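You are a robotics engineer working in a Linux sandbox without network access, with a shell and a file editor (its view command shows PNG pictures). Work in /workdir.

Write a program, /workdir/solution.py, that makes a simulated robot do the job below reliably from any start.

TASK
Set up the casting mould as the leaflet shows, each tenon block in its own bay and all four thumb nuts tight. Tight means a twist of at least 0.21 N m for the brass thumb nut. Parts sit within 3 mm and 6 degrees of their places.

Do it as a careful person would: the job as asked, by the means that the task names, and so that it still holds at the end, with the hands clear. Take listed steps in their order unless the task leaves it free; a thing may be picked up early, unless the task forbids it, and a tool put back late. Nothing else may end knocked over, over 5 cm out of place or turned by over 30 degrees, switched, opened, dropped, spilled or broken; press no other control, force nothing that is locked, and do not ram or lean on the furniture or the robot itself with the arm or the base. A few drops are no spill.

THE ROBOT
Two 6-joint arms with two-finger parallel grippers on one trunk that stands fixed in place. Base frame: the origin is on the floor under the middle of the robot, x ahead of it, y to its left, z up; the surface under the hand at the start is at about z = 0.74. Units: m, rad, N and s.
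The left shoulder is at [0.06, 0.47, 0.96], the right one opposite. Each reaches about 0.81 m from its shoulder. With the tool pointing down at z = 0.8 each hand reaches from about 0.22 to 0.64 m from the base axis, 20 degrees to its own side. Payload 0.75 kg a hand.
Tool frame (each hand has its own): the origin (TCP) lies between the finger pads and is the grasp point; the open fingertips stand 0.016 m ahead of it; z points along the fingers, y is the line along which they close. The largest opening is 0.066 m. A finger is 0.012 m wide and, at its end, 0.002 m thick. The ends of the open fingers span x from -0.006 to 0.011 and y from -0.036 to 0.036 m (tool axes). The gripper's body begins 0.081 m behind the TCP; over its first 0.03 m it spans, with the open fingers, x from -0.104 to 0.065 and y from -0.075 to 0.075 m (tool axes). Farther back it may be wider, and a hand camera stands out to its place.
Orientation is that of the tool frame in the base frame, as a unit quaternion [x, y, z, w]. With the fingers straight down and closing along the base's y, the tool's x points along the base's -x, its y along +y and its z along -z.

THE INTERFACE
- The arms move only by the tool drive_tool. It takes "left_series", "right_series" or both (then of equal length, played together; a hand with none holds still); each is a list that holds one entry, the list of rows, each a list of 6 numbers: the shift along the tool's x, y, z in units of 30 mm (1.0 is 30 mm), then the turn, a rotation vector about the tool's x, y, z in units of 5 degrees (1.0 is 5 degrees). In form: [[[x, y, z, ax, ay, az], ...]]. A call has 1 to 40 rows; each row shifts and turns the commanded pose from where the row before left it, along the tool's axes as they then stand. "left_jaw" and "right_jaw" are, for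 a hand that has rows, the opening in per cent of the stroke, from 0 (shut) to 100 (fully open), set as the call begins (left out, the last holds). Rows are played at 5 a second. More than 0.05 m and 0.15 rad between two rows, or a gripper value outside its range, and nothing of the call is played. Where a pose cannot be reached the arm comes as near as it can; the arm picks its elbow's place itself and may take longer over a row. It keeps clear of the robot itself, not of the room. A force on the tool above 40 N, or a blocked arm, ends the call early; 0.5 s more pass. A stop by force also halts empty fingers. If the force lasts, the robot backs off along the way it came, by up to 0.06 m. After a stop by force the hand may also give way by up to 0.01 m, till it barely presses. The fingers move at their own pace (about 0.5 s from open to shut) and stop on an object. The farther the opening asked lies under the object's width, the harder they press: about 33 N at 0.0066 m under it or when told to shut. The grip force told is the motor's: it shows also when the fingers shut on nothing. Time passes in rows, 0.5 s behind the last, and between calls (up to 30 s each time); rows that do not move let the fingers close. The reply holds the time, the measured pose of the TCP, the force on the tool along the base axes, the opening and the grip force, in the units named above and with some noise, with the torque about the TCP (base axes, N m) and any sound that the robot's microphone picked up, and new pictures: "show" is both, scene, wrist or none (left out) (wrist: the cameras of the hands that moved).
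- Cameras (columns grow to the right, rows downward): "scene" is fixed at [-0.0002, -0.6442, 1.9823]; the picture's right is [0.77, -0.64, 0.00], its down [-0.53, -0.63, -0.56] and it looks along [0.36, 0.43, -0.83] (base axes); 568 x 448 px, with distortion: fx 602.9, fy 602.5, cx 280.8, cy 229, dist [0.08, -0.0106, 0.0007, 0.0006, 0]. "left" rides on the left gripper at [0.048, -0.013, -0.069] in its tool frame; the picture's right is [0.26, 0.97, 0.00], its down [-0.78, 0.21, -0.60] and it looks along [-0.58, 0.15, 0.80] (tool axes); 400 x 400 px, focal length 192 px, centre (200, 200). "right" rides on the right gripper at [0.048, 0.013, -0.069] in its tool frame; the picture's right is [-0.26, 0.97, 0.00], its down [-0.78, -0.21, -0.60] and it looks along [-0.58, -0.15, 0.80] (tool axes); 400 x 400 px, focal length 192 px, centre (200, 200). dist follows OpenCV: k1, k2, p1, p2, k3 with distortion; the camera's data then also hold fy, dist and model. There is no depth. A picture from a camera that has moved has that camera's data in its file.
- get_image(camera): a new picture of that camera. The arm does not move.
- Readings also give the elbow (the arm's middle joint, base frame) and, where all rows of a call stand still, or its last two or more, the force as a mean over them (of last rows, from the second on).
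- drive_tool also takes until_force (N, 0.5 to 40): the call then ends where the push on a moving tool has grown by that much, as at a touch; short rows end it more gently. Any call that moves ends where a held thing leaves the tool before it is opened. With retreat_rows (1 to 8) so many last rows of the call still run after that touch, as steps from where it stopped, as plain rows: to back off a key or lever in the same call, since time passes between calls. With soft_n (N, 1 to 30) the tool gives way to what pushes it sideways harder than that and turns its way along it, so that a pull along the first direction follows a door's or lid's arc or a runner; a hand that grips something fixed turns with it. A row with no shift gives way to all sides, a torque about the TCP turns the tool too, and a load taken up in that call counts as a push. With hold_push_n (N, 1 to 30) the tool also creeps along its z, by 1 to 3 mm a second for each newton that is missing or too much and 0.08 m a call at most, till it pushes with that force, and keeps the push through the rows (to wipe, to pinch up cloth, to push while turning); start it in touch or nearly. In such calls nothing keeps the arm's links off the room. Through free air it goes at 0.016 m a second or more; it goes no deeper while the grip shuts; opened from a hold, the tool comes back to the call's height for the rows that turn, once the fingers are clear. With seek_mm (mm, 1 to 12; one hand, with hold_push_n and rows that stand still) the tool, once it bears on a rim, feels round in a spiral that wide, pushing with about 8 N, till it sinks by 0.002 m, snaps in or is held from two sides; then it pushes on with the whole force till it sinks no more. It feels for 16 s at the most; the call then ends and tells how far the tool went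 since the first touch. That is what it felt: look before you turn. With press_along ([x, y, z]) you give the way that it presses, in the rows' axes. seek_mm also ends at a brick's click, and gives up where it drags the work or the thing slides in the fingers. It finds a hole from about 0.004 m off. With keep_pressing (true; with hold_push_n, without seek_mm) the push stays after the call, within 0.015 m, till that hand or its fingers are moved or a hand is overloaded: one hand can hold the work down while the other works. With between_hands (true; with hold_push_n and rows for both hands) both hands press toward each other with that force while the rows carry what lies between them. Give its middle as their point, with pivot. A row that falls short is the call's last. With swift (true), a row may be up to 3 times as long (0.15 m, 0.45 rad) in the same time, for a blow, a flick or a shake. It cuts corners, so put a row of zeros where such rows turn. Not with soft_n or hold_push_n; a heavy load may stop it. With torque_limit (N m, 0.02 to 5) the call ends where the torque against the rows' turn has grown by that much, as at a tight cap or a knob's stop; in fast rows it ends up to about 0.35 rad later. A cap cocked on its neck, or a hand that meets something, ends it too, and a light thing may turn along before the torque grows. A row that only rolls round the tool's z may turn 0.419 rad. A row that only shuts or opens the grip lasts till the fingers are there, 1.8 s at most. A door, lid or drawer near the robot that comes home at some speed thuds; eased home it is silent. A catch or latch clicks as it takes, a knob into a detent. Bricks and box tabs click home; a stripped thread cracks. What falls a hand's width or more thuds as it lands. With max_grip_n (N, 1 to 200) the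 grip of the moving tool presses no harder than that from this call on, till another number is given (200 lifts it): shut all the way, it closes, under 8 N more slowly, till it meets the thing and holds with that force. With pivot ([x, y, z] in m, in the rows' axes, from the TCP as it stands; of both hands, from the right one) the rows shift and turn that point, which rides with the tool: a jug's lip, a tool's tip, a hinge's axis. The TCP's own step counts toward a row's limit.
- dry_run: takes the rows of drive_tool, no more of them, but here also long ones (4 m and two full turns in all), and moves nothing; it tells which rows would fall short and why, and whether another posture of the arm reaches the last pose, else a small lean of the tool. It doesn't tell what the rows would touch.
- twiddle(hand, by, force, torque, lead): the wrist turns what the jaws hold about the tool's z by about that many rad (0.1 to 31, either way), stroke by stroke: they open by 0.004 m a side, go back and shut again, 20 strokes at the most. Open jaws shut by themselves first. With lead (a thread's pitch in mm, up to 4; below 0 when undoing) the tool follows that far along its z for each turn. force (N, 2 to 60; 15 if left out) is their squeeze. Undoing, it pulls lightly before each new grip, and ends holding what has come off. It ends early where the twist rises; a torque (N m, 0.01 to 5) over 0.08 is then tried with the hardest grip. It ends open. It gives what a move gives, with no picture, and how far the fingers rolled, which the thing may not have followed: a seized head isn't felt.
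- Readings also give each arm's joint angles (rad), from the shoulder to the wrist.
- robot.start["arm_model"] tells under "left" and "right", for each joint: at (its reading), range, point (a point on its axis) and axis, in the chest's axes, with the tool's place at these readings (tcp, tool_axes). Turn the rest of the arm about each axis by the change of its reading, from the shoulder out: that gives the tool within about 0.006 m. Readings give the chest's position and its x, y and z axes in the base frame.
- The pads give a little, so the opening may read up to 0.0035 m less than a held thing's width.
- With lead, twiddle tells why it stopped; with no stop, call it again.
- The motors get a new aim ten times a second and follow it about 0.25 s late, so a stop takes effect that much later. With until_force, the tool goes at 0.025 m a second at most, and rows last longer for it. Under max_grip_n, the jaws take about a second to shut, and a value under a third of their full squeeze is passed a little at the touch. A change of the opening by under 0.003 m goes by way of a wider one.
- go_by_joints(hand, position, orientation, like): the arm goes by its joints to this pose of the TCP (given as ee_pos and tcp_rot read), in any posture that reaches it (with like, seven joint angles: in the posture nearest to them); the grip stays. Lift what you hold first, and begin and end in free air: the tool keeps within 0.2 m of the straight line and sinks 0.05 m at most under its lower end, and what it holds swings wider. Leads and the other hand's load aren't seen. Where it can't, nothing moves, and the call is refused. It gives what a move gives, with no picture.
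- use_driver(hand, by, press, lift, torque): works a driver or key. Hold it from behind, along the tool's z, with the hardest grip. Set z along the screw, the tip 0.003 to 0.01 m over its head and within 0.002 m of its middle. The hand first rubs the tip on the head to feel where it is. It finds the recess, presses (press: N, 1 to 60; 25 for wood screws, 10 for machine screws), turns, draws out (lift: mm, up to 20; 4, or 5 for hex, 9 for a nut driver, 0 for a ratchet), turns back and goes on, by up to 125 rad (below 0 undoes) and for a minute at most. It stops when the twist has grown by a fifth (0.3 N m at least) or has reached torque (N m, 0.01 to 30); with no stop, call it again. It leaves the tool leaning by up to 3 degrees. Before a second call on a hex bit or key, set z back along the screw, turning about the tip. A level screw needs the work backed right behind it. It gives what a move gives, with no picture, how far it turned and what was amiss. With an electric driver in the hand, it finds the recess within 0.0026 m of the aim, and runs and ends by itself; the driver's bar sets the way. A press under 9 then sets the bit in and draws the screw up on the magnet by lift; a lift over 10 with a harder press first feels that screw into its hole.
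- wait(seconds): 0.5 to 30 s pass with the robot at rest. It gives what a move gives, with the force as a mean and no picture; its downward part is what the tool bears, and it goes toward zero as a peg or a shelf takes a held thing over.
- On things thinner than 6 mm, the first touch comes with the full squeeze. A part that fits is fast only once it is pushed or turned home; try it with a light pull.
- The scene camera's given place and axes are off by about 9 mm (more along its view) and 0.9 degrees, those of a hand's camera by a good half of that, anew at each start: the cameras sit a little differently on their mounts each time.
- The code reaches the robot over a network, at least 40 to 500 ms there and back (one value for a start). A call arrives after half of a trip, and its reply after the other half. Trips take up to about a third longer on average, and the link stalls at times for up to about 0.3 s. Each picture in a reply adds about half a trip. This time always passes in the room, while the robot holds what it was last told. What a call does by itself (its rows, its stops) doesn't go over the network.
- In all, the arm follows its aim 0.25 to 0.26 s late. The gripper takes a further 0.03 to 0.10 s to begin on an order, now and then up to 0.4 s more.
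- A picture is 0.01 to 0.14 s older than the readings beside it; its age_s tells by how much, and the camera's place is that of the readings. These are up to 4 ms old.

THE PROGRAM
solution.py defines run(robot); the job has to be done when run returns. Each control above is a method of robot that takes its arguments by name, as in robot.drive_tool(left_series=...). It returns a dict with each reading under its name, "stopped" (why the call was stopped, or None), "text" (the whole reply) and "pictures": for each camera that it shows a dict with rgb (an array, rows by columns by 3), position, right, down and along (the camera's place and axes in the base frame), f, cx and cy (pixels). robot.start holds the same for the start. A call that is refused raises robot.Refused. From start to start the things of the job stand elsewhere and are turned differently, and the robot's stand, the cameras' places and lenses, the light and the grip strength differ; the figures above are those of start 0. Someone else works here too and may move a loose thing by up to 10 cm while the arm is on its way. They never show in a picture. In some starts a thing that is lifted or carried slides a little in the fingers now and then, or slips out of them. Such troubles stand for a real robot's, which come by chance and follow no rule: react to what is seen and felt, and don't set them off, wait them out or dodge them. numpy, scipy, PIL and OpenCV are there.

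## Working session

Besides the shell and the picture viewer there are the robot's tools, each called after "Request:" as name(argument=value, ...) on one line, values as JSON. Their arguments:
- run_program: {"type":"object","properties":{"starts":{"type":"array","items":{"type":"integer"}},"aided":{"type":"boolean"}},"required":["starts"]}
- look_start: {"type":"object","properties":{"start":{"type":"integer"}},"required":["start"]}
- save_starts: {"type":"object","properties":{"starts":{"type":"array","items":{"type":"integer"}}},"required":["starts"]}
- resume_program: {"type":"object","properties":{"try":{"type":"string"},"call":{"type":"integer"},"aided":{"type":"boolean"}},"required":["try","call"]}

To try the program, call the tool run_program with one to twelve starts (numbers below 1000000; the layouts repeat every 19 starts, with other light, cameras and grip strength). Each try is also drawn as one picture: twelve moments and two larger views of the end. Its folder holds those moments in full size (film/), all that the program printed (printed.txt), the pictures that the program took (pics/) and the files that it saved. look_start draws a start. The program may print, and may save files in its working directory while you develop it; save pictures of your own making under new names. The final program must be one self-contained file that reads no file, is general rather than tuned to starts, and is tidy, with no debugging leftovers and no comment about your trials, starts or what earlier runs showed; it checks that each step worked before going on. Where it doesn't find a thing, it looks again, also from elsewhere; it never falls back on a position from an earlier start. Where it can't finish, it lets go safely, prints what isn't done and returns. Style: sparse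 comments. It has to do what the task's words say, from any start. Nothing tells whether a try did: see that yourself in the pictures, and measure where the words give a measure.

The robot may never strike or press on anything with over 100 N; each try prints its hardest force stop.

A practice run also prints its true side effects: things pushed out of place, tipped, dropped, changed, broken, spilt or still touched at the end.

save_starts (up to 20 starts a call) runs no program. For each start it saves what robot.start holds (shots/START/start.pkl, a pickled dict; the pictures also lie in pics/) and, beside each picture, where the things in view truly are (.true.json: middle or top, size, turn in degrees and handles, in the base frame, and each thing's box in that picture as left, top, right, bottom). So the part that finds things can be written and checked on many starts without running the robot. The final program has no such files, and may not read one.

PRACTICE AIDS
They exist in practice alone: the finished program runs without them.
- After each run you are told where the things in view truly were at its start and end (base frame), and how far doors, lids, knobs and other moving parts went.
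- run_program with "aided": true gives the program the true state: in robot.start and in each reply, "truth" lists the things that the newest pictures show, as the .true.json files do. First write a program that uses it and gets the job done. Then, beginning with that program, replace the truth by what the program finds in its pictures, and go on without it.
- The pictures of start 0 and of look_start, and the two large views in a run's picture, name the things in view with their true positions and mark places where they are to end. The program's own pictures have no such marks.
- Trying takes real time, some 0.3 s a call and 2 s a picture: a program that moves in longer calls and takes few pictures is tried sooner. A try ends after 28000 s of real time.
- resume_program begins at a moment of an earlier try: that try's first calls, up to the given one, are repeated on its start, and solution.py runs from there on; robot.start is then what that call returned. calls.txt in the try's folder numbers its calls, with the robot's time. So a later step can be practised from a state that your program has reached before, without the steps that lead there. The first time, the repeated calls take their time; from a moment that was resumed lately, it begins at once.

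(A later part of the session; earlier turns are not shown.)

```bash
cd /workdir; cat src/g_plan.py
```

```text
# ---------------------------------------------------------------- planning

# The wall on the left and the plate that carries the arms, in the base frame.
ROOM = Body(Shape().span((0, 1000), (640, 800), (700, 1400), 'none').span((-200, 196), (-700, 700), (700, 846), 'none'))
HANDS = {}
FOREARM_POINTS = np.array(list(itertools.product((-35, 35), (-35, 35), range(0, 301, 50)))) * MM


def hand_at(T, opening):
    key = int(round(opening))
    if key not in HANDS:
        HANDS[key] = hand_points(key)
    return apply(T, HANDS[key])


def leaning(heading, tilt, roll=0.0):
    return rot_z(heading) @ rot_y(-tilt) @ DOWN @ rot_z(roll)


def room_at(arm, q, opening, scene, most=0.03):
    """Clearance of the hand and its load in a posture."""
    T = arm.tool(q)
    points = np.vstack([hand_at(T, opening), apply(arm.links(q)[1], FOREARM_POINTS)])
    if arm.held:
        points = np.vstack([points, apply(T @ arm.grip, np.vstack([arm.held.kind.rim, arm.held.kind.skin]))])
    return clearance(points, scene + [ROOM], most)


def route(arm, start, end, opening, scene, margin=0.025):
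    """Postures that lead from one to another clear of everything, or None."""
    ends = [room_at(arm, q, opening, scene) for q in (start, end)]
    places = [arm.tool(q)[:3, 3] for q in (start, end)]

    def is_clear(a, b):
        for q in ramp(a, b, 0.018):
            away = [norm(arm.tool(q)[:3, 3] - place) for place in places]
            wanted = min(margin, *(room - 3 * MM + 0.15 * d for room, d in zip(ends, away)))
            if room_at(arm, q, opening, scene, wanted + MM) < wanted:
                return False
        return True

    def drawn_in(q, share):
        return np.r_[q[0], q[1:3] + share * (PARKED[1:3] + [0.2, 0.3] - q[1:3]), q[3:]]

    def raised(q, angle):
        return q - [0, angle, 0, 0, 0, 0]

    middle = (start + end) / 2
    ways = [[]] + [[raised(middle, a)] for a in (0.08, 0.2, 0.35)]
    ways += [[raised(start, a), raised(end, a)] for a in (0.1, 0.2, 0.35)]
    for share, a in itertools.product((0.25, 0.5, 1.0), (0.0, 0.15, 0.4)):
        ways += [[drawn_in(raised(q, a), share) for q in vias] for vias in ([middle], [start, end])]
        ways += [[raised(start, a), drawn_in(start, share), drawn_in(end, share), raised(end, a)]] * (a > 0)
    for vias in ways:
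        stations = [start] + vias + [end]
        if all(is_clear(a, b) for a, b in zip(stations, stations[1:])):
            return stations[1:]
    return None


def in_sight(arm, q, sights, scene):
    """The share of some points that the hand's camera would see from a posture."""
    camera = arm.camera(q)[0]
    local = apply(inv(camera), sights)
    framed = (np.abs(local[:, 0]) < 0.8 * local[:, 2]) & (np.abs(local[:, 1] + 0.4 * local[:, 2]) < 0.48 * local[:, 2])
    return np.mean(framed & (cast(scene, camera[:3, 3], sights - camera[:3, 3])[0] > 1 - 0.012 / local[:, 2]))


def viewpoint(arm, sights, distances, scene, swing=0.0, tilt=10 * DEG, rolls=(0.0,), across=np.zeros(3)):
    """A posture from which the hand's camera sees some points, looking across a direction if it can, or None."""
    target, camera = np.mean(sights, 0), nudged(arm.mount, arm.errors[12:])
    toward = target - arm.base[:3, 3]
    swings, tilts, rolls, distances = np.array(list(itertools.product(
        np.arange(-90, 91, 15) * DEG, np.arange(-30, 61, 10) * DEG, rolls, distances))).T
    R = np.array([leaning(np.arctan2(toward[1], toward[0]) + a, b, c) for a, b, c in zip(swings, tilts, rolls)])
    spots = apply(camera, distances[:, None] * unit(np.array([0, -0.3, 1])))
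    poses = poses_of(target - np.einsum('nij,nj->ni', R, spots), R)
    q = arm.solve(poses)
    cost = strain(q) + 2 * (swings - swing) ** 2 + 2 * (tilts - tilt) ** 2 + 0.3 * rolls ** 2 + 12 * (distances - distances.min())
    cost += 5 * (unit(target - (poses @ camera)[:, :3, 3]) @ across) ** 2
    best = (np.inf, None)
    for k in np.argsort(cost)[:250]:
        if cost[k] >= best[0]:
            break
        if room_at(arm, q[k], 66, scene) > 0.028:
            seen = in_sight(arm, q[k], sights, scene)
            if seen and cost[k] + 5 * (1 - seen) < best[0]:
                best = (cost[k] + 5 * (1 - seen), q[k])
    return best[1]


BULK = hand_points(10)[ConvexHull(hand_points(10)).vertices]
SKEWS = list(itertools.product((0, -7, 7), repeat=2))
STUD_TOPS = np.array([(x, y, STUD_TOP - down) for x, y in STUDS for down in (2, 12, 22)]) * MM
HOVER = 0.045


class Grasps:
    """The ways to hold a kind of part: the tool's poses in the part's frame, the widths in mm, and costs."""

    def __init__(self, kind):
        rows = []
        for axis, along, across in self.pinches(kind):
            long, short = (k for k in range(3) if k != axis)
            closing, step = np.eye(3)[axis], 5 if kind.is_round else 10
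            for sign, angle in itertools.product((1,) if kind.is_round else (1, -1), np.arange(0, 360, step) * DEG):
                ahead = rot(closing * angle) @ np.eye(3)[short]
                R = np.column_stack([np.cross(sign * closing, ahead), sign * closing, ahead])
                for u, w in itertools.product(along, across):
                    point = (u * np.eye(3)[long] + w * np.eye(3)[short]) * MM
                    if kind is NUT or w * ahead[short] <= 0 and (kind not in BLOCKS or u * ahead[long] <= 0):
                        shallow = (w - 2.8) / 2.5 if kind is NUT else w * MM / kind.half[short]
                        cost = 0.35 * (u / (12 if kind in BLOCKS else 30)) ** 2 + 0.5 * shallow ** 2
                        rows.append((pose(point - R @ PINCH, R), 2 * kind.half[axis] / MM, cost))
        self.tools, self.widths, self.costs = (np.array(column) for column in zip(*rows))

    @staticmethod
    def pinches(kind):
        """For each axis that the fingers may close along: where they may pinch, along and across the part (mm)."""
        def both(*values):
            return sorted({sign * value for value in values for sign in (1, -1)})

        if kind in BLOCKS:
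            return [(0, both(0, 7), both(0, 7)), (1, both(0, 10), both(0, 7)), (2, both(0, 10), both(0, 7))]
        return {END_WALL: [(1, both(0, 8, 39, 47, 54), both(8, 15))],
                BAY_WALL: [(1, both(0, 12, 24, 36, 46, 55, 63), both(7, 14))],
                BAR: [(1, both(0, 15, 30, 45), both(0, 1.5, 3))],
                WASHER: [(1, [0], both(0, 1.5, 3))],
                NUT: [(1, [0], [0, 2, 4])]}[kind]


GRASPS = {kind: Grasps(kind) for kind in KINDS}


def spun(kind, T):
    return [T @ pose(R=rot_z(a * DEG)) for a in range(0, 360, 10 if kind.is_round else 360)]


def hand_room(T, opening, scene, most):
    """Clearance of the hand, where the bulk behind the fingers needs four times as much as they do."""
    points = hand_at(np.eye(4), opening)
    near = points[:, 2] > -0.035
    points = apply(T, points)
    room = clearance(points[near], scene, most)
    if room > -3 * MM:
        stud_tops = clearance(apply(PLATE.T, STUD_TOPS), [Body(HAND_BULK, T)], 4 * abs(most) + 4 * MM) - 3 * MM
        bulk = clearance(points[~near], scene, min(stud_tops, 4 * abs(most)))
        room = min(room, bulk, bulk / 4)
    return room


class Site:
    """Poses that a part may have, and what it costs each arm to be there with each grasp."""

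    def __init__(self, arms, kind, poses, surcharges, scene, gaps, rise, margin, tools=None, skews=SKEWS[:1], sag=0.0):
        self.kind, self.scene, self.gaps, self.margin, self.sag, self.known = kind, scene + [ROOM], gaps, margin, sag, {}
        self.widths = GRASPS[kind].widths
        self.tools = GRASPS[kind].tools if tools is None else tools
        twists = np.array([pose(PINCH) @ pose(R=rot(np.array([a, 0, b]) * DEG)) @ pose(-PINCH) for a, b in skews])
        self.poses, self.twists = np.repeat(poses, len(skews), 0), np.tile(twists, (len(poses), 1, 1))
        surcharges = np.add.outer(surcharges * np.ones(len(poses)), 0.15 * norm(skews, axis=1)).ravel()
        self.cost = np.full((len(arms), len(self.poses), len(self.tools)), np.inf, np.float32)
        for k, (where, twist) in enumerate(zip(self.poses, self.twists)):
            T = where @ self.tools @ twist
            bottom = where[2, 3] - kind.depth(where[:3, :3])
            lean = np.arccos(-T[:, 2, 2].clip(-1, 1))
            fine = (lean < 66 * DEG) & ((T[:, 2, :3] @ TIPS.T).min(1) + T[:, 2, 3] > bottom - (tools is not None))
            fine &= (T[:, 2, :3] @ BULK.T).min(1) + T[:, 2, 3] > TABLE_Z
            low, high = T[fine], T[fine] + pose(rise * UP) - np.eye(4)
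            for a, arm in enumerate(arms):
                self.cost[a, k, fine] = (np.maximum(strain(arm.solve(low)), strain(arm.solve(high)))
                                         + 0.6 * lean[fine] ** 2 + surcharges[k])

    def tool(self, k, n):
        return self.poses[k] @ self.tools[n] @ self.twists[k]

    def allows(self, k, n, width=None):
        """The widest opening that leaves the hand room, or 0; then that grasp is struck off."""
        if (k, n) not in self.known:
            T, width, margin = shifted(self.tool(k, n), -self.sag * UP), width or self.widths[n], self.margin
            scene = self.scene + [Body(self.kind.shape, self.poses[k])]
            openings = [min(width + 2 * g, 66) for g in self.gaps] * int(hand_room(T, width, self.scene, margin) >= margin)
            self.known[k, n] = next((o for o in openings if hand_room(T, o, scene, margin) >= margin), 0)
            if not self.known[k, n]:
                self.cost[:, k, n] = np.inf
        return self.known[k, n]

    def best(self, a, n, width=None):
        """The cheapest pose that an arm can serve with a grasp, or None."""
        while np.isfinite(self.cost[a, :, n].min()):
            k = self.cost[a, :, n].argmin()
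            if self.allows(k, n, width):
                return k
        return None


def seat_site(arms, seat, scene, margin, tools=None):
    """The poses in which a part may be let go: in its seat, or far enough in to slide the rest of the way."""
    kind, poses, surcharges = seat.kind, [], []
    ways = {BAY_WALL: [(29, 0), (31, 4), (31, -4), (34, 6), (34, -6), (36, 8), (36, -8)],
            BAR: [(0, 0), (3, 0), (8, 0)], WASHER: [(0, 0), (2, 0), (6, 0)]}
    for drop, tilt in ways.get(kind, [(0, 0), (1.5, 0)]):
        middle = pose(((seat.entry + drop * MM) / 2 - kind.half[2]) * UP)
        T = seat.T @ middle @ pose(R=rot_x(tilt * DEG)) @ inv(middle) @ pose(drop * MM * UP)
        alike = [same for turn in kind.turns for same in spun(kind, T @ turn)]
        poses, surcharges = poses + alike, surcharges + [abs(drop - 29 * (kind is BAY_WALL)) / 12 + abs(tilt) / 8] * len(alike)
    sag = 2.5 * MM * (margin > MM and not kind.is_round)
    return Site(arms, kind, poses, np.array(surcharges), scene, (6, 4, 2.5), 0.03, margin, tools, sag=sag)


def staging_site(arms, kind, scene, margin, tools=None):
    """Free, level places where a part can be put down to be taken anew."""
    rests = [turn[:3, :3] for turn in kind.turns]
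    if kind in BLOCKS:
        rests = [rot_x(a * DEG) for a in range(0, 360, 90)]
    elif kind is NUT:
        rests += [rot_y(np.pi / 2), rot_y(-np.pi / 2)]
    options = [(R, 2.0 * (kind.is_round and abs(R[2, 2]) < 0.5), kind.depth(R)) for R in rests]
    if tools is not None:
        as_held = [leaning(0, tilt * DEG) @ tools[0, :3, :3].T for tilt in (0, 25, 50)]
        options += [(R, 4 + 150 * kind.depth(R), kind.depth(R)) for R in as_held]
        options = [(R, cost, max(depth, margin + MM - (apply(tools[0], TIPS) @ R[2]).min())) for R, cost, depth in options]
    spots = [(x, y) for y in (-40, 40, -120, 120, -200, 200, -290, 290) for x in (-185, -225)]
    spots += [(x, y) for y in (-290, 250) for x in (-50, 40)]
    poses, surcharges, used = [], [], []
    for spot in np.array(spots) * MM:
        level = level_under(np.r_[spot, 0.2], FURNITURE)
        if len(used) > 6 or any(norm(spot - other) < 0.06 for other in used):
            continue
        for yaw, (R, cost, depth) in itertools.product(range(0, 360, 30), options):
            T = pose((*spot, level + depth), rot_z(yaw * DEG) @ R)
            outline = apply(T, kind.rim)
            outline[:, 2] = level + 0.008
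            if outline[:, 0].min() > -0.29 and clearance(outline, [body for body in scene if body is not TABLE], 0.02) > (
                    0.018 if level < -MM else 0.007) and clearance(outline, [b for b in scene if isinstance(b, Part)]) > 0.02:
                poses, surcharges = poses + [T], surcharges + [cost]
        used += [spot] * any(np.allclose(T[:2, 3], spot) for T in poses)
    return Site(arms, kind, np.reshape(poses, (-1, 4, 4)), np.array(surcharges), scene, (8, 5), HOVER, margin, tools)


class Plan:
    """The first leg of a part's way: who takes it how, and whether to its seat or a stop. Or it is only shoved."""

    def __init__(self, cost, arm, tool, width, opening, direct=False, stop=None, shove=None):
        self.cost, self.arm, self.tool, self.width, self.opening = cost, arm, tool, width, opening
        self.direct, self.stop, self.shove = direct, stop, shove


def direct_plan(arms, source, target, costs):
    total = source.cost.min(1) + 1.5 * target.cost.min(1) + costs
    while np.isfinite(total.min()):
        a, n = np.unravel_index(total.argmin(), total.shape)
        k = source.best(a, n) if target.best(a, n) is not None else None
        cost = source.cost[a, :, n].min() + 1.5 * target.cost[a, :, n].min() + costs[n]
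        if k is not None and cost <= total[a, n]:
            return Plan(cost, arms[a], source.tool(k, n), source.widths[n], source.allows(k, n), True)
        total[a, n] = cost if k is not None else np.inf
    return None


def staged_plan(arms, source, staging, target, costs, stops):
    """The cheapest way to the seat with so many stops on the table."""
    for site in (source, target):
        if all([site.best(a, n) is None for a, n in np.argwhere(np.isfinite(site.cost.min(1)))]):
            return None
    while len(staging.poses):
        holding, resting = [1.5 * target.cost.min(1) + costs], []
        for _ in range(stops):
            resting.append((staging.cost + holding[-1][:, None]).min((0, 2)) + 2.0)
            holding.append((staging.cost + resting[-1][:, None]).min(1) + 0.5 * costs)
        total = source.cost.min(1) + holding.pop()
        if not np.isfinite(total.min()):
            break
        first = a, n = np.unravel_index(total.argmin(), total.shape)
        visits = []
        while resting:
            k = (staging.cost[a, :, n] + resting.pop()).argmin()
            visits.append((k, n))
            a, n = np.unravel_index((staging.cost[:, k] + holding.pop()).argmin(), total.shape)
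            visits.append((k, n))
        if all([staging.allows(*visit) for visit in visits]):
            (a, n), k = first, source.best(*first)
            return Plan(total.min(), arms[a], source.tool(k, n), source.widths[n], source.allows(k, n),
                        stop=staging.poses[visits[0][0]])
    return None


def awkward_plan(arms, part, scene):
    """A shallow or askew hold on a part that no regular grasp reaches, to carry it to a better place."""
    kind, plans = part.kind, []
    arm = min(arms, key=lambda arm: norm(arm.base[:3, 3] - part.T[:3, 3]))
    outward = part.T[:3, 3] - arm.base[:3, 3]
    pad = np.array([(x, 0, z) for x in np.linspace(-2, 7, 5) for z in (15.5, 13, 10, 7)]) * MM

    def hold(x, axis):
        R = rot_z(x[0]) @ rot_x(x[1]) @ leaning(0, x[2], np.pi * (x[6] > 0))
        closing = R[:, 1] @ part.T[:3, :3]
        normal = unit(closing * [1, 1, 0]) if kind.is_round else np.eye(3)[axis]
        T = pose(apply(part.T, x[3:6] - normal * (x[3:6] @ normal)) - R @ PINCH, R)
        skew, width = np.arccos(min(abs(closing @ normal), 1)), 2 * kind.half[axis] / MM
        return T, normal, skew, width, min(width + 9 + 40 * skew, 66)

    def bite(T, normal, side):
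        """How far the pad on one side reaches over the face that it is to press on (mm)."""
        points = apply(inv(part.T) @ T, pad + [0, side, 0])
        inside = kind.half - np.abs(points)
        if kind.is_round:
            return np.minimum(inside[:, 2], 0.6 * kind.half[0] - np.abs(points @ np.cross(UP, normal))).max() / MM
        return inside[:, normal == 0].min(1).max() / MM

    def merit(x, axis):
        T, normal, skew, _, opening = hold(x, axis)
        q, depth = arm.solve(T), min(bite(T, normal, side * kind.half[axis]) for side in (-0.7, 0.7))
        beyond = np.maximum(q - UPPER, LOWER - q) + 0.015
        flaws = 200 * beyond.clip(0).sum() + 2 * max(3.5 - depth, 0) + 30 * max(skew - 0.45, 0)
        value = 0.3 * min(depth, 6) - 3 * skew - 20 * norm(x[3:6]) - 0.5 * x[2] ** 2 - flaws
        if flaws > 8:
            return value - 8
        return value + min(hand_room(T, opening, scene + [ROOM, part], 2 * MM), hand_room(T, opening - 8, scene, 2 * MM)) / MM

    for axis in [1] if kind.is_round else [k for k in range(3) if kind.half[k] < 0.025 and abs(part.T[2, k]) < 0.7]:
        for _ in range(3):
            x, value = climb(lambda swarm: np.array([merit(x, axis) for x in swarm]),
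                             (np.arctan2(outward[1], outward[0]), 0, 0.55, *(0.6 * kind.half * part.T[2, :3]), -0.7),
                             np.array([0.7, 0.2, 0.25, *(0.45 * kind.half), 1]), 300, 8)
            T, _, _, width, opening = hold(x, axis)
            if value > -2 and np.isfinite(strain(arm.solve(T))):
                plans.append(Plan(20 - value, arm, T, width, opening))
    return min(plans, key=lambda plan: plan.cost, default=None)


def shove_goal(arms, part, way, scene):
    """The shortest slide in one direction that leaves a part easy to grasp, and its cost; or None."""
    kind, level, outline = part.kind, level_under(part.T[:3, 3], scene), apply(part.T, part.kind.rim)
    outline[:, 2] = outline[:, 2].clip(level + 5 * MM)
    room = clearance(outline, scene + [ROOM], 2 * MM) - MM
    for length in np.arange(1, 16) * 0.01:
        T = shifted(part.T, length * way)
        if clearance(outline + length * way, scene + [ROOM], 2 * MM) < room or abs(level_under(T[:3, 3], scene) - level) > 2 * MM:
            break
        if round(length * 100) % 3 == 0:
            site = Site(arms, kind, spun(kind, shifted(T, -0.012 * way))[::2], 0, scene, (9, 6), HOVER, 1.4 * MM)
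            costs = site.cost + GRASPS[kind].costs
            for _, k, n in np.argwhere(costs < 2.4)[np.argsort(costs[costs < 2.4])[:150]]:
                if site.allows(k, n):
                    return length * way, costs[:, k, n].min() + 20 * length
    return None


def rakes(part, way):
    """Tool poses that set a fingertip behind a part, each after its cost and with the jaw's opening."""
    across, heading, rim = np.cross(UP, way), np.arctan2(way[1], way[0]), apply(part.T, part.kind.rim)
    for share in (0, -0.25, 0.25, -0.5, 0.5):
        eye = part.T[:3, 3] + share * np.ptp(rim @ across) / 2 * across - 0.2 * way
        (distance,), _, (normal,), _ = cast([part], eye, way[None])
        if normal @ way > -0.75:
            continue
        edge = eye + distance * way
        edge[2] = rim[norm((rim - edge)[:, :2], axis=1) < 0.025, 2].max()
        for side, tilt, opening in itertools.product((-1, 1), np.arange(-55, 56, 10) * DEG, (66, 0)):
            R = leaning(heading + side * np.pi / 2, tilt)
            corner = min(TIPS @ R.T, key=lambda tip: tip[2]) - opening / 2 * MM * way
            cost = 3 * share ** 2 + 4 * (1 + normal @ way) + tilt ** 2 + 0.5 * (not opening)
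            for depth, behind in itertools.product((3, 4.5, 7), (1, 2, 4, 7)):
                yield cost + 6 / depth + 1 / behind, pose(edge - (behind * way + depth * UP) * MM - corner, R), opening


def shove_plan(arms, part, scene):
    """A stroke of one fingertip that slides a part out of a tight spot, or None."""
    best = (np.inf, None)
    for heading in np.arange(0, 360, 15) * DEG:
        way = rot_z(heading + yaw_of(part.T) * (not part.kind.is_round))[:, 0]
        options = list(rakes(part, way))
        goal = options and shove_goal(arms, part, way, scene)
        if not goal:
            continue
        (shift, onward), (costs, tools, openings) = goal, map(np.array, zip(*options))
        stations = (0 * way, 0.5 * shift, shift, HOVER * UP)
        for arm in arms:
            total = costs + onward + np.max([strain(arm.solve(tools + pose(step) - np.eye(4))) for step in stations], 0)
            for k in np.argsort(total)[:400]:
                if total[k] >= best[0]:
                    break
                if hand_room(tools[k], openings[k], scene + [ROOM, part], MM) > 0.5 * MM and all(
                        hand_room(shifted(tools[k], step), openings[k], scene + [ROOM], MM) > 0.5 * MM for step in stations[1:]):
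                    best = (total[k], Plan(18 - part.misses, arm, tools[k], 0, openings[k], shove=shift))
    return best[1]


def plan_for(arms, part, seat, scene, quick=False):
    """How to begin bringing a part to its seat, or None. A dear direct way is weighed against ways with stops."""
    kind, costs = part.kind, GRASPS[part.kind].costs
    shove = part.misses > 1 and shove_plan(arms, part, scene)
    if shove:
        return shove
    for margin in (1.4 * MM, 0.6 * MM):
        source = Site(arms, kind, spun(kind, part.T), 0, scene, (9, 6, 4), HOVER, margin, skews=SKEWS)
        target = seat_site(arms, seat, scene, margin)
        plans = [direct_plan(arms, source, target, costs)]
        if quick:
            return plans[0]
        if plans[0] is None or plans[0].cost > 4:
            staging = staging_site(arms, kind, scene, margin)
            for stops in (1, 2, 3):
                if stops == 1 or not any(plans):
                    plans.append(staged_plan(arms, source, staging, target, costs, stops))
        if any(plans):
            return min(filter(None, plans), key=lambda plan: plan.cost)
    plans = filter(None, [awkward_plan(arms, part, scene), shove_plan(arms, part, scene)])
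    return min(plans, key=lambda plan: plan.cost, default=None)


def meeting(giver, taker, seat, scene):
    """The pose in which a held part is to pass to the other hand, and that hand's grasp in the part's frame."""
    kind, grasps, middle = seat.kind, GRASPS[seat.kind], (giver.base[:3, 3] + taker.base[:3, 3]) / 2
    poses = np.array([pose(middle + (x, 0, z), rot_z(yaw * DEG) @ rot_y(pitch * DEG) @ rot_x(roll * DEG))
                      for x, z, yaw, pitch, roll in itertools.product(
                          (0.24, 0.29), (-0.12, -0.06), (-30, 0, 30, 150, 180, 210), (0, -25, 25), range(45, 360, 90))])
    q = giver.solve(poses @ inv(giver.grip))
    costs = strain(q) + 10 * poses[:, 2, 3] + 3 * poses[:, 2, 0] ** 2
    roomy = [k for k in np.argsort(costs)[:60] if np.isfinite(costs[k]) and room_at(giver, q[k], 66, scene) > 0.02][:24]
    site = Site([taker], kind, poses[roomy], costs[roomy], scene, (11,), 0, 3 * MM)
    target, staging = seat_site([taker], seat, scene, 1.4 * MM), staging_site([taker], kind, scene, 1.4 * MM)
    hand = [Body(hand_shape(66), inv(giver.grip))]

    def onward():
        return np.minimum(target.cost[0].min(0), 4 + staging.cost[0].min(0, initial=np.inf))

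    while roomy:
        before = onward()
        total = site.cost[0] + 3 * grasps.costs + before
        k, n = np.unravel_index(total.argmin(), total.shape)
        if not np.isfinite(total[k, n]):
            break
        standoff = taker.solve(site.tool(k, n) @ pose(-0.06 * UP))
        if min(clearance(hand_at(grasps.tools[n], grasps.widths[n] + extra), hand) for extra in (0, 22)) < 7 * MM:
            site.cost[0, :, n] = np.inf
        elif strain(standoff) > 1.5 or room_at(taker, standoff, 66, scene + giver.bodies(q[roomy[k]])) < 0.015:
            site.cost[0, k, n] = np.inf
        elif site.allows(k, n):
            if target.best(0, n) is None and len(staging.poses):
                staging.best(0, n)
            if onward()[n] == before[n]:
                return site.poses[k], grasps.tools[n], target.cost[0, :, n].min() < 6
    raise Trouble(f'the {kind.name} cannot be passed to the other hand')


class Stroke:
    """The longest clockwise sweep that an arm can make round a nut, leaning its hand where the nut is far off."""

    STEP = 7.5 * DEG

    def __init__(self, arms, seat, scene):
        self.seat, self.veer, self.idle = seat, np.zeros(3), 0.0
        options = self.arcs(arms, scene, 1.6, 0.7, 2 * MM) or self.arcs(arms, scene, 2.5, 0.55, 0.5 * MM)
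        if not options:
            raise Trouble('no hand has room to turn the nut')
        _, self.arm, self.long, outward = max(options, key=lambda option: option[0])
        last = min(max(outward, 5), len(self.long) - 1)
        self.short = self.long[max(last - 5, 0):last + 1]

    def arcs(self, arms, scene, most_strain, least_bend, margin):
        """The sweeps that are within reach and clear, each with its merit, its arm and where it points outward."""
        options, lower = [], self.seat.place[2, 3] - (NUT_DOWN - 2) * MM
        for arm, lean in itertools.product(arms, np.arange(0, 69, 4) * DEG):
            outward = self.seat.T[:3, 3] - arm.base[:3, 3]
            attitudes = np.array([leaning(np.arctan2(outward[1], outward[0]) - k * self.STEP, lean) for k in range(-12, 13)])
            tools = self.tools(attitudes)
            q = arm.solve(tools)
            fine = [reached and hand_room(shifted(T, -lower * UP), 44, scene, 3 * MM) > margin
                    for reached, T in zip((strain(q) < most_strain) & (q[:, 2] > least_bend), tools)]
            for arc in (list(steps) for clear, steps in itertools.groupby(range(25), fine.__getitem__) if clear):
                if len(arc) > 4:
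                    options.append((len(arc) - 3 * lean - 2 * strain(q[arc]).mean(), arm, attitudes[arc], 12 - arc[0]))
        return options

    def tools(self, attitudes):
        return poses_of(self.seat.T[:3, 3] + 4 * MM * UP - attitudes @ PINCH, attitudes)
```

```bash
cd /workdir; cat src/f_arm.py; cat tmp/x_sh.py tmp/full.py
```

```text
# ---------------------------------------------------------------- the arms

UPPER_ARM, FOREARM, TOOL_LENGTH = np.array([0.06, 0, 0.3]), 0.3, 0.1997
FLANGE = np.array([[0, 0, 1.0], [0, 1, 0], [-1, 0, 0]])
LOWER = np.array([-2.0, -1.6, 0.4, -2.9, 0.22, -2.9])
UPPER = np.array([2.0, 1.21, 2.73, 2.9, 2.1, 2.9])
DOWN = np.diag([-1.0, 1, -1])
PARKED = np.array([0, -0.5, 2.0, 0, 1.55, 0])
PINCH = np.array([2.5, 0, 12]) * MM
TIPS = np.array([(x, 0, 16) for x in (-2.3, 7.3)]) * MM
SOFTNESS = np.array([0, 1.0, 1.1, 0, 6.0, 0])


class Trouble(Exception):
    """A step went wrong in a way that another attempt may put right."""


class Halted(Trouble):
    """The arm stopped on force."""


class Resisted(Trouble):
    """The twist reached the limit that was set."""


def chain(q):
    """Points on the joint axes, the axes and the tool's pose, all in the shoulder's frame."""
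    waist = rot_z(q[0])
    elbow = waist @ rot_y(q[1]) @ UPPER_ARM
    forearm = waist @ rot_y(q[1] + q[2] - np.pi / 2)
    wrist = elbow + FOREARM * forearm[:, 0]
    hand = forearm @ rot_x(q[3]) @ rot_y(q[4])
    R = hand @ rot_x(q[5]) @ FLANGE
    points = np.array([0 * elbow, 0 * elbow, elbow, wrist, wrist, wrist])
    axes = np.array([UP, waist[:, 1], waist[:, 1], forearm[:, 0], hand[:, 1], hand[:, 0]])
    return points, axes, pose(wrist + TOOL_LENGTH * R[:, 2], R)


def forward(q):
    return chain(q)[2]


def joints_for(T):
    """Joint angles for tool poses in the shoulder's frame. Beyond reach the elbow is straight."""
    wrist = T[..., :3, 3] - TOOL_LENGTH * T[..., :3, 2]
    x, y, z = np.moveaxis(wrist, -1, 0)
    a, b, d, bend = norm(UPPER_ARM), FOREARM, norm(wrist, axis=-1), np.arctan2(UPPER_ARM[0], UPPER_ARM[2])
    waist = np.arctan2(y, x)
    shoulder = np.arctan2(np.hypot(x, y), z) - np.arccos(np.clip((a * a + d * d - b * b) / (2 * a * d), -1, 1)) - bend
    elbow = np.pi - np.arccos(np.clip((a * a + b * b - d * d) / (2 * a * b), -1, 1)) + bend
    c, s, cp, sp = np.cos(waist), np.sin(waist), np.sin(shoulder + elbow), -np.cos(shoulder + elbow)
    forearm = np.stack([np.stack(row, -1) for row in ((c * cp, s * cp, -sp), (-s, c, 0 * c), (c * sp, s * sp, cp))], -2)
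    W = forearm @ T[..., :3, :3] @ FLANGE.T
    return np.stack([waist, shoulder, elbow, np.arctan2(W[..., 1, 0], -W[..., 2, 0]), np.arccos(W[..., 0, 0].clip(-1, 1)),
                     np.arctan2(W[..., 0, 1], W[..., 0, 2])], -1)


def strain(q):
    """A cost that grows as joints near their limits, and is infinite beyond them."""
    room = np.minimum(q - LOWER, UPPER - q)
    cost = ((1 - room / [0.3, 0.12, 0.6, 0.8, 0.5, 0.8]).clip(0) ** 2 * [1, 1, 2.4, 1, 1, 1]).sum(-1)
    return np.where(room.min(-1) > 0, cost + 0.03 * (q[..., 3] ** 2 + q[..., 5] ** 2), np.inf)


def lag(q, way):
    """How far the soft joints come to rest from their aim, given the way each last moved."""
    reach = np.hypot(*chain(q)[0][3, :2])
    return np.array([0, 0.036 * reach, 0.009, 0, 0, 0]) - way * np.array([0.004, 0.027 * reach, 0.008, 0.004, 0.004, 0.004])


def ramp(start, end, step=0.045):
    """Joint angles, row by row, that ease from one posture to another."""
    samples = [forward(start + share * (end - start)) for share in np.linspace(0, 1, 7)]
    steps = np.array([gap(a, b) for a, b in zip(samples, samples[1:])])
    count = 6 * max(norm(steps[:, :3], axis=1).max() / step, norm(steps[:, 3:], axis=1).max() / (3 * step))
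    count = int(np.ceil(count))
    shares = np.cumsum(np.r_[0.5, np.ones(count - 1), 0.5]) / count if count > 1 else [1.0]
    return [start + share * (end - start) for share in shares]


class Arm:
    """One arm. It learns from its camera how far its true pose lies from its readings."""

    PRIOR = np.r_[[1.7 * DEG] * 6, 20 * MM, 20 * MM, 5 * MM, [0.7 * DEG] * 3, [4 * MM] * 3, [0.4 * DEG] * 3]

    def __init__(self, robot, name):
        self.robot, self.name = robot, name
        self.signs = np.array([-1, 1, 1, -1, 1, -1]) if name == 'left' else np.ones(6)
        start = robot.start
        self.shoulder = pose(self.told(start)[:3, 3] - forward(self.angles(start))[:3, 3])
        self.mount = inv(self.told(start)) @ View(start['pictures'][name]).T
        self.origin, self.drift = self.shoulder, np.eye(4)
        self.errors, self.cov, self.fixes = np.zeros(18), np.diag(self.PRIOR ** 2), []
        self.held = self.hold = self.grip = self.width = None
        self.read(start)
        self.lose_aim()

    def lose_aim(self):
        self.aim, self.wanted, self.way, self.unanchored = self.q, self.q, np.zeros(6), np.inf
        self.trim, self.landings = np.zeros(6), 0

    def told(self, reply):
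        return pose(reply[f'{self.name}_ee_pos'], Rotation.from_quat(reply[f'{self.name}_tcp_rot']).as_matrix())

    def angles(self, reply):
        return np.array(reply[f'{self.name}_joint angles'])[[0, 1, 3, 4, 5, 6]] * self.signs

    def read(self, reply):
        self.q = self.refined(self.angles(reply), self.told(reply), 8e-4)
        self.opening = reply[f'{self.name}_grip_width'] / MM
        self.reply = reply

    def refined(self, q, told, doubt):
        """Joint angles that agree better with the told pose of the tool, which is read more finely."""
        points, axes, T = chain(q)
        weight = 1 / np.repeat([1e-4, 7e-4], 3)
        J = np.hstack([np.cross(axes, T[:3, 3] - points), axes]).T * weight[:, None]
        return q + np.linalg.solve(J.T @ J + np.eye(6) / doubt ** 2, J.T @ (gap(self.shoulder @ T, told) * weight))

    @property
    def base(self):
        return nudged(self.origin, self.errors[6:12])

    def tool(self, q=None):
        return self.drift @ self.base @ forward((self.q if q is None else q) + self.errors[:6])

    def solve(self, T):
        return joints_for(inv(self.drift @ self.base) @ T) - self.errors[:6]

    def links(self, q):
        """Poses of the upper arm and the forearm, each with its z along it."""
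        points, axes, _ = chain(q + self.errors[:6])
        ways = unit(points[2:4] - points[1:3])
        return [self.base @ pose(start, np.column_stack([np.cross(axes[1], way), axes[1], way]))
                for start, way in zip(points[1:3], ways)]

    def bodies(self, q=None):
        """The arm as it stands in the other arm's way and sight."""
        q = self.q if q is None else q
        return [Body(hand_shape(self.opening), self.tool(q))] + [Body(LINK, T) for T in self.links(q)]

    def camera(self, q):
        """The camera's expected pose and how it depends on the errors."""
        base = self.base
        points, axes, T = chain(q + self.errors[:6])
        tool = base @ T
        camera = tool @ nudged(self.mount, self.errors[12:])
        axes, eye = axes @ base[:3, :3].T, camera[:3, 3]
        J = np.zeros((6, 18))
        J[:, :6] = np.hstack([np.cross(axes, eye - apply(base, points)), axes]).T
        J[:, 6:12] = np.eye(6)
        J[:3, 9:12] = np.cross(np.eye(3), eye - base[:3, 3]).T
        J[:3, 12:15] = J[3:, 15:] = tool[:3, :3]
        return camera, J

    def learn(self):
        for _ in range(3):
            info, pull = np.diag(self.PRIOR ** -2), -self.errors / self.PRIOR ** 2
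            for q, seen, weight in self.fixes:
                camera, J = self.camera(q)
                miss = gap(camera, seen)
                doubt = np.linalg.inv(np.eye(6) + weight @ J @ self.cov @ J.T) @ weight
                weight = weight / (1 + (miss @ doubt @ miss / 25) ** 2)
                info, pull = info + J.T @ weight @ J, pull + J.T @ weight @ miss
            self.errors = self.errors + np.linalg.solve(info, pull)
            self.cov = np.linalg.inv(info)

    def place_view(self, view, scene, play=1e-3, fitted=()):
        """Put a view of this hand where the readings and the landmarks say. Gives information and support."""
        view.T, J = self.camera(view.q)
        tool = self.base @ forward(view.q + self.errors[:6])
        view.hand = [Body(fingers(view.opening), tool)]
        if self.held:
            view.hand.append(Body(self.held.shape, tool @ self.grip))
        expected, plate = view.T, PLATE.T.copy()
        info, fit = locate_camera(view, scene, 2 * J @ self.cov @ J.T + spread(0.5, 0.1), play, fitted)
        if fit < (0.24 if fitted else 0.3):
            for body in view.hand:
                body.T = expected @ inv(view.T) @ body.T
            view.T, PLATE.T[:], info = expected, plate, 0 * info
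        return info, fit

    def add_fix(self, view, info):
        if info.any():
            weight = np.linalg.inv(np.eye(6) + info @ spread(0.3, 0.05)) @ info
            others = [fix for fix in self.fixes[10:] if norm(fix[0] - view.q) > 0.1]
            self.fixes = self.fixes[:10] + others[-40:] + [(view.q, view.T.copy(), weight)]
            self.learn()

    def calibrate(self, views):
        """Find the errors from scratch, beginning with the view that fits best. Gives how many views agree."""
        ranked = sorted(views, key=lambda view: -self.place_view(view, FURNITURE)[1])
        for first in range(3):
            self.errors, self.cov, self.fixes = np.zeros(18), np.diag(self.PRIOR ** 2), []
            for view in ranked[first:] + ranked[:first]:
                self.add_fix(view, self.place_view(view, FURNITURE)[0])
            if len(self.fixes) > 0.7 * len(views):
                break
        self.fixes = []
        found = [(view, self.place_view(view, FURNITURE)[0]) for view in views]
        self.cov = np.diag(self.PRIOR ** 2)
        for view, info in found:
            self.add_fix(view, info)
        return len(self.fixes)

    def rows(self, path):
        """Rows for drive_tool, each with the posture that it aims at."""
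        rows, last = [], self.aim
        for q in path:
            step = gap(forward(last), forward(q))
            parts = int(max(norm(step[:3]) / 0.047, norm(step[3:]) / 0.14)) + 1
            for aim in np.linspace(last, q, parts + 1)[1:]:
                T, last = inv(forward(last)) @ forward(aim), aim
                rows.append((np.r_[T[:3, 3] / 0.03, rotvec(T[:3, :3]) / (5 * DEG)].tolist(), aim))
        return rows

    def drive(self, path, jaw=None, **options):
        """Aim at the postures of a path one after another. `jaw` is the opening in mm."""
        rows = self.rows(path)
        if jaw is not None:
            options[f'{self.name}_jaw'] = float(np.clip(jaw / 0.66, 0, 100))
        for begin in range(0, len(rows), 40):
            series, aims = zip(*rows[begin:begin + 40])
            self.read(self.robot.drive_tool(**{f'{self.name}_series': [list(series)]}, **options))
            self.aim, self.unanchored = aims[-1], self.unanchored + len(aims)
            if self.reply['stopped']:
                self.lose_aim()
                why = self.reply['stopped']
                trouble = Resisted if 'torque grew' in why else Halted if 'force' in why else Trouble
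                raise trouble(f'the {self.name} arm stopped: {why}')

    def follow(self, path, jaw=None, **options):
        """Pass through postures, aiming beyond them by the joints' lag."""
        aims = []
        for q in path:
            self.way, self.wanted = (self.way + (q - self.wanted) / 0.002).clip(-1, 1), q
            aims.append(q - lag(q, self.way) + self.trim)
        self.drive(aims, jaw, **options)

    def glide(self, T, step):
        """Go straight to a pose, in rows of `step` at the most."""
        start = self.tool(self.wanted)
        way = gap(start, T)
        count = int(max(norm(way[:3]), 0.1 * norm(way[3:])) / step) + 1
        self.follow([self.solve(nudged(start, way * (k + 1) / count)) for k in range(count)])

    def set_jaw(self, jaw, rows=2):
        self.drive([self.aim] * rows, jaw)

    def miss(self, T, points):
        """How far points of the tool frame lie from where a pose wants them; height counts for less."""
        return norm((apply(self.tool(), points) - apply(T, points)) * [1, 1, 0.4], axis=1).max()

    def give(self, T, point):
        """The way in which the aim must pass a blocked point for the soft arm to press it straight down."""
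        points, axes, _ = chain(self.solve(T))
        levers = np.cross(axes, apply(inv(self.base), point) - points) @ self.base[:3, :3].T
        way = levers.T @ (SOFTNESS * levers[:, 2])
        return -way / way[2]

    def descend(self, T, way=-UP):
        """Come down to a pose from a little above it, every joint always from the same side."""
        target = self.solve(T)
        lead = self.solve(shifted(T, -0.01 * way)) - target
        extra = np.where(np.abs(lead) < 0.007, np.where(lead < -0.002, -0.007, 0.007) - lead, 0)
        path = [target + share * lead + early * extra
                for share, early in ((1, 1), (1, 1), (0.7, 0.3), (0.4, 0), (0.17, 0), (0, 0))]
        self.follow(path)

    def correct(self, T):
        """Trim the aim toward a pose; the landings scatter, so each one counts for less than the last."""
        self.landings += 1
        self.trim = (self.trim + max(1 / self.landings, 0.35) * (self.solve(T) - self.q)).clip(-0.04, 0.04)

    def land(self, T, points, tolerance, tries=6, way=-UP):
        """Descend to a pose in free air again and again, until it is met."""
        for k in range(tries):
            self.descend(T, way)
            miss = self.miss(T, points)
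            if miss < tolerance:
                return
            if miss > max(17 - 5 * k, 7) * MM:
                raise Trouble(f'something is in the way of the {self.name} hand')
            self.correct(T)

    def press(self, depth, step=2.5 * MM):
        """Aim lower by `depth`; where something is in the way, the soft arm bears on it lightly."""
        self.glide(shifted(self.tool(self.wanted), -depth * UP), step)

    def relax(self):
        """Take the aim back to the height that the hand has, so that it stops bearing down."""
        T = self.tool(self.wanted)
        self.wanted = self.solve(shifted(T, max(self.tool()[2, 3] - T[2, 3], 0) * UP))
        self.follow([self.wanted])

    def twist(self):
        """The torque that is read about the vertical through the point between the fingertips."""
        lever = self.told(self.reply)[:3, :3] @ PINCH
        return self.reply[f'{self.name}_torque'][2] - np.cross(lever, self.reply[f'{self.name}_wrist_force'])[2]

    def anchor(self, q):
        """Go to a posture by an absolute order. After a stop, or many relative rows, the commanded pose is unknown."""
        T, like = self.shoulder @ forward(q), np.insert(q * self.signs, 2, 0)
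        self.read(self.robot.go_by_joints(hand=self.name, position=T[:3, 3].tolist(), like=like.tolist(),
                                          orientation=Rotation.from_matrix(T[:3, :3]).as_quat().tolist()))
        self.lose_aim()
        if not self.reply['stopped']:
            self.aim, self.unanchored = q, 0

    def picture(self):
        view = Sight(self.robot.get_image(camera=self.name)['pictures'][self.name])
        view.q = self.q = self.refined(self.q, view.T @ inv(self.mount), 3e-3)
        view.opening = self.opening
        return view

G['cap']=600
import builtins;print0=builtins.print
def body(job):
    job.survey()
    for kind,xy in ((BAR,(67,-399)),(BAR,(-142,-127)),(NUT,(186,-280)),(BLOCKS[2],(200,-297))):
        xy=np.array(xy)*MM;P=[p for p in job.world.loose(kind) if norm(p.T[:2,3]-xy)<.02]
        if not P: continue
        if kind is not BAR: P[0].misses=2
        seat=[s for s in job.seats if s.kind is kind][-1];G['xy']=xy
        def choose(seat):
            if not job.world.loose(kind): raise Trouble('none')
            part=min(job.world.loose(kind),key=lambda p:norm(p.T[:2,3]-G['xy']));plan=plan_for(job.arms,part,seat,job.world.scene(part))
            if not plan: raise Trouble('no plan')
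            G['xy']=part.T[:2,3]+(0 if plan.shove is None else plan.shove[:2]);_choose(job,(plan,part),seat);return plan,part
        job.choose=choose
        for k in range(5):
            try:
                plan,part=job.approach(seat)
                if plan.shove is not None:
                    job.shove(plan,part)
                else:
                    job.take(plan,part);job.put_down(plan.arm,None);break
            except Trouble: job.recover()
    print0('\n'.join(l.split(' ',1)[1][:120] for l in TR if any(w in l for w in ('plan','TROUBLE','confirm','taken'))))
def run(robot): session(robot,body)
G['cap']=3500
def body(job):
    if not RESUME: job.survey()
    job.assemble(10)
    snap(job,'end')
    job.withdraw(); job.report()
def run(robot): session(robot,body)
```

```bash
cd /workdir; ls runs | tail -12; cat tmp/tr.sh; grep -n "" runs/035_start42/trace.txt | sed -n 1,200p | cut -c1-200 | tail -90
```

```text
030_start40
030_start41
030_start42
030_start43
031_start39
032_start39
033_start39
034_start39
035_start34
035_start35
035_start40
035_start42
#!/bin/bash
# tr.sh run from to
awk -v a=$2 -v b=$3 '$1+0>=a && $1+0<=b' /workdir/runs/$1/trace.txt | sed 's/, /,/g; s/ t[0-9]* / /; s/\.0,/,/g; s/\.0\]/]/g' | cut -c1-${4:-190}
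1:29 t44 survey [6, 6] [1, 1, 1, 2, 4, 2, 4, 4]
2:29 t44 plan thumb nut [188.0, -285.0, -4.0] tilt0 right c19.7 lean37 [-3.0, -1.0, 8.0] stop
3:31 t63  look#0 cam [0.5] dr [1.6] pl [0.0, 0.0, -0.0]
4:31 t63  confirm True fit0.59 [-0.2, 0.5, -0.2][0.0, 0.0, -0.0]
5:34 t68  land [2.2, 0.6]
6:44 t82 TROUBLE the fingers did not get down round the thumb nut
7:44 t82 recover
8:48 t89  look#1 cam [0.56] dr [0.3] pl [-0.4, -0.2, 0.1]
9:52 t97  look#2 cam [0.64] dr [0.3] pl [-0.2, -0.7, 0.0]
10:52 t97 plan thumb nut [188.0, -284.0, -4.0] tilt0 right c20.4 lean43 [-4.0, -1.0, 3.0] stop
11:54 t108  look#3 cam [0.47] dr [1.1] pl [-0.2, -0.7, 0.0]
12:54 t108  confirm True fit0.59 [0.0, 0.1, -0.2][0.0, 0.0, -0.0]
13:58 t115  land [1.8, 1.3, 0.6]
14:60 t118 TROUBLE the fingers did not get down round the thumb nut
15:60 t118 recover
16:64 t125  look#4 cam [0.57] dr [0.2] pl [-0.5, -0.2, 0.1]
17:66 t129  look#5 cam [0.6] dr [0.6] pl [-0.3, -0.5, 0.2]
18:66 t129 plan thumb nut [188.0, -284.0, -4.0] tilt0 right c20.4 lean46 [-5.0, -1.0, 3.0] stop
19:68 t141  look#6 cam [0.39] dr [0.8] pl [-0.3, -0.5, 0.2]
20:68 t141  confirm True fit0.59 [0.0, -0.0, -0.1][0.0, 0.0, -0.0]
21:71 t146  land [2.6, 1.1]
22:73 t149 TROUBLE the fingers did not get down round the thumb nut
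23:73 t149 recover
24:77 t154  look#7 cam [0.58] dr [0.1] pl [-0.4, -0.1, 0.2]
25:79 t158  look#8 cam [0.6] dr [0.7] pl [-0.3, -0.5, 0.2]
26:79 t158 plan thumb nut [188.0, -284.0, -5.0] tilt0 right c18.7 lean36 [-3.0, -1.0, 10.0] stop
27:82 t171  look#9 cam [0.41] dr [1.1] pl [-0.3, -0.5, 0.2]
28:82 t171  confirm True fit0.45 [1.4, -2.9, 0.4][-0.0, -0.0, 0.0]
29:85 t177  land [1.2, 0.8]
30:95 t191 TROUBLE the fingers did not get down round the thumb nut
31:95 t191 recover
32:100 t197  look#10 cam [0.57] dr [0.0] pl [-0.5, -0.3, 0.1]
33:102 t202  look#11 cam [0.61] dr [0.4] pl [-0.5, -0.5, 0.1]
34:102 t202 plan thumb nut [189.0, -287.0, -4.0] tilt0 right c17.9 lean36 [-4.0, -2.0, 10.0] stop
35:104 t214  look#12 cam [0.39] dr [0.9] pl [-0.5, -0.5, 0.1]
36:104 t214  confirm True fit0.45 [0.1, 0.0, -0.1][-0.0, 0.0, 0.0]
37:107 t220  land [2.5, 0.8]
38:111 t225 TROUBLE the fingers did not close on the thumb nut
39:111 t225 recover
40:115 t229  look#13 cam [0.57] dr [0.0] pl [-0.5, -0.3, 0.1]
41:118 t236  look#14 cam [0.63] dr [0.5] pl [-0.3, -0.4, 0.2]
```

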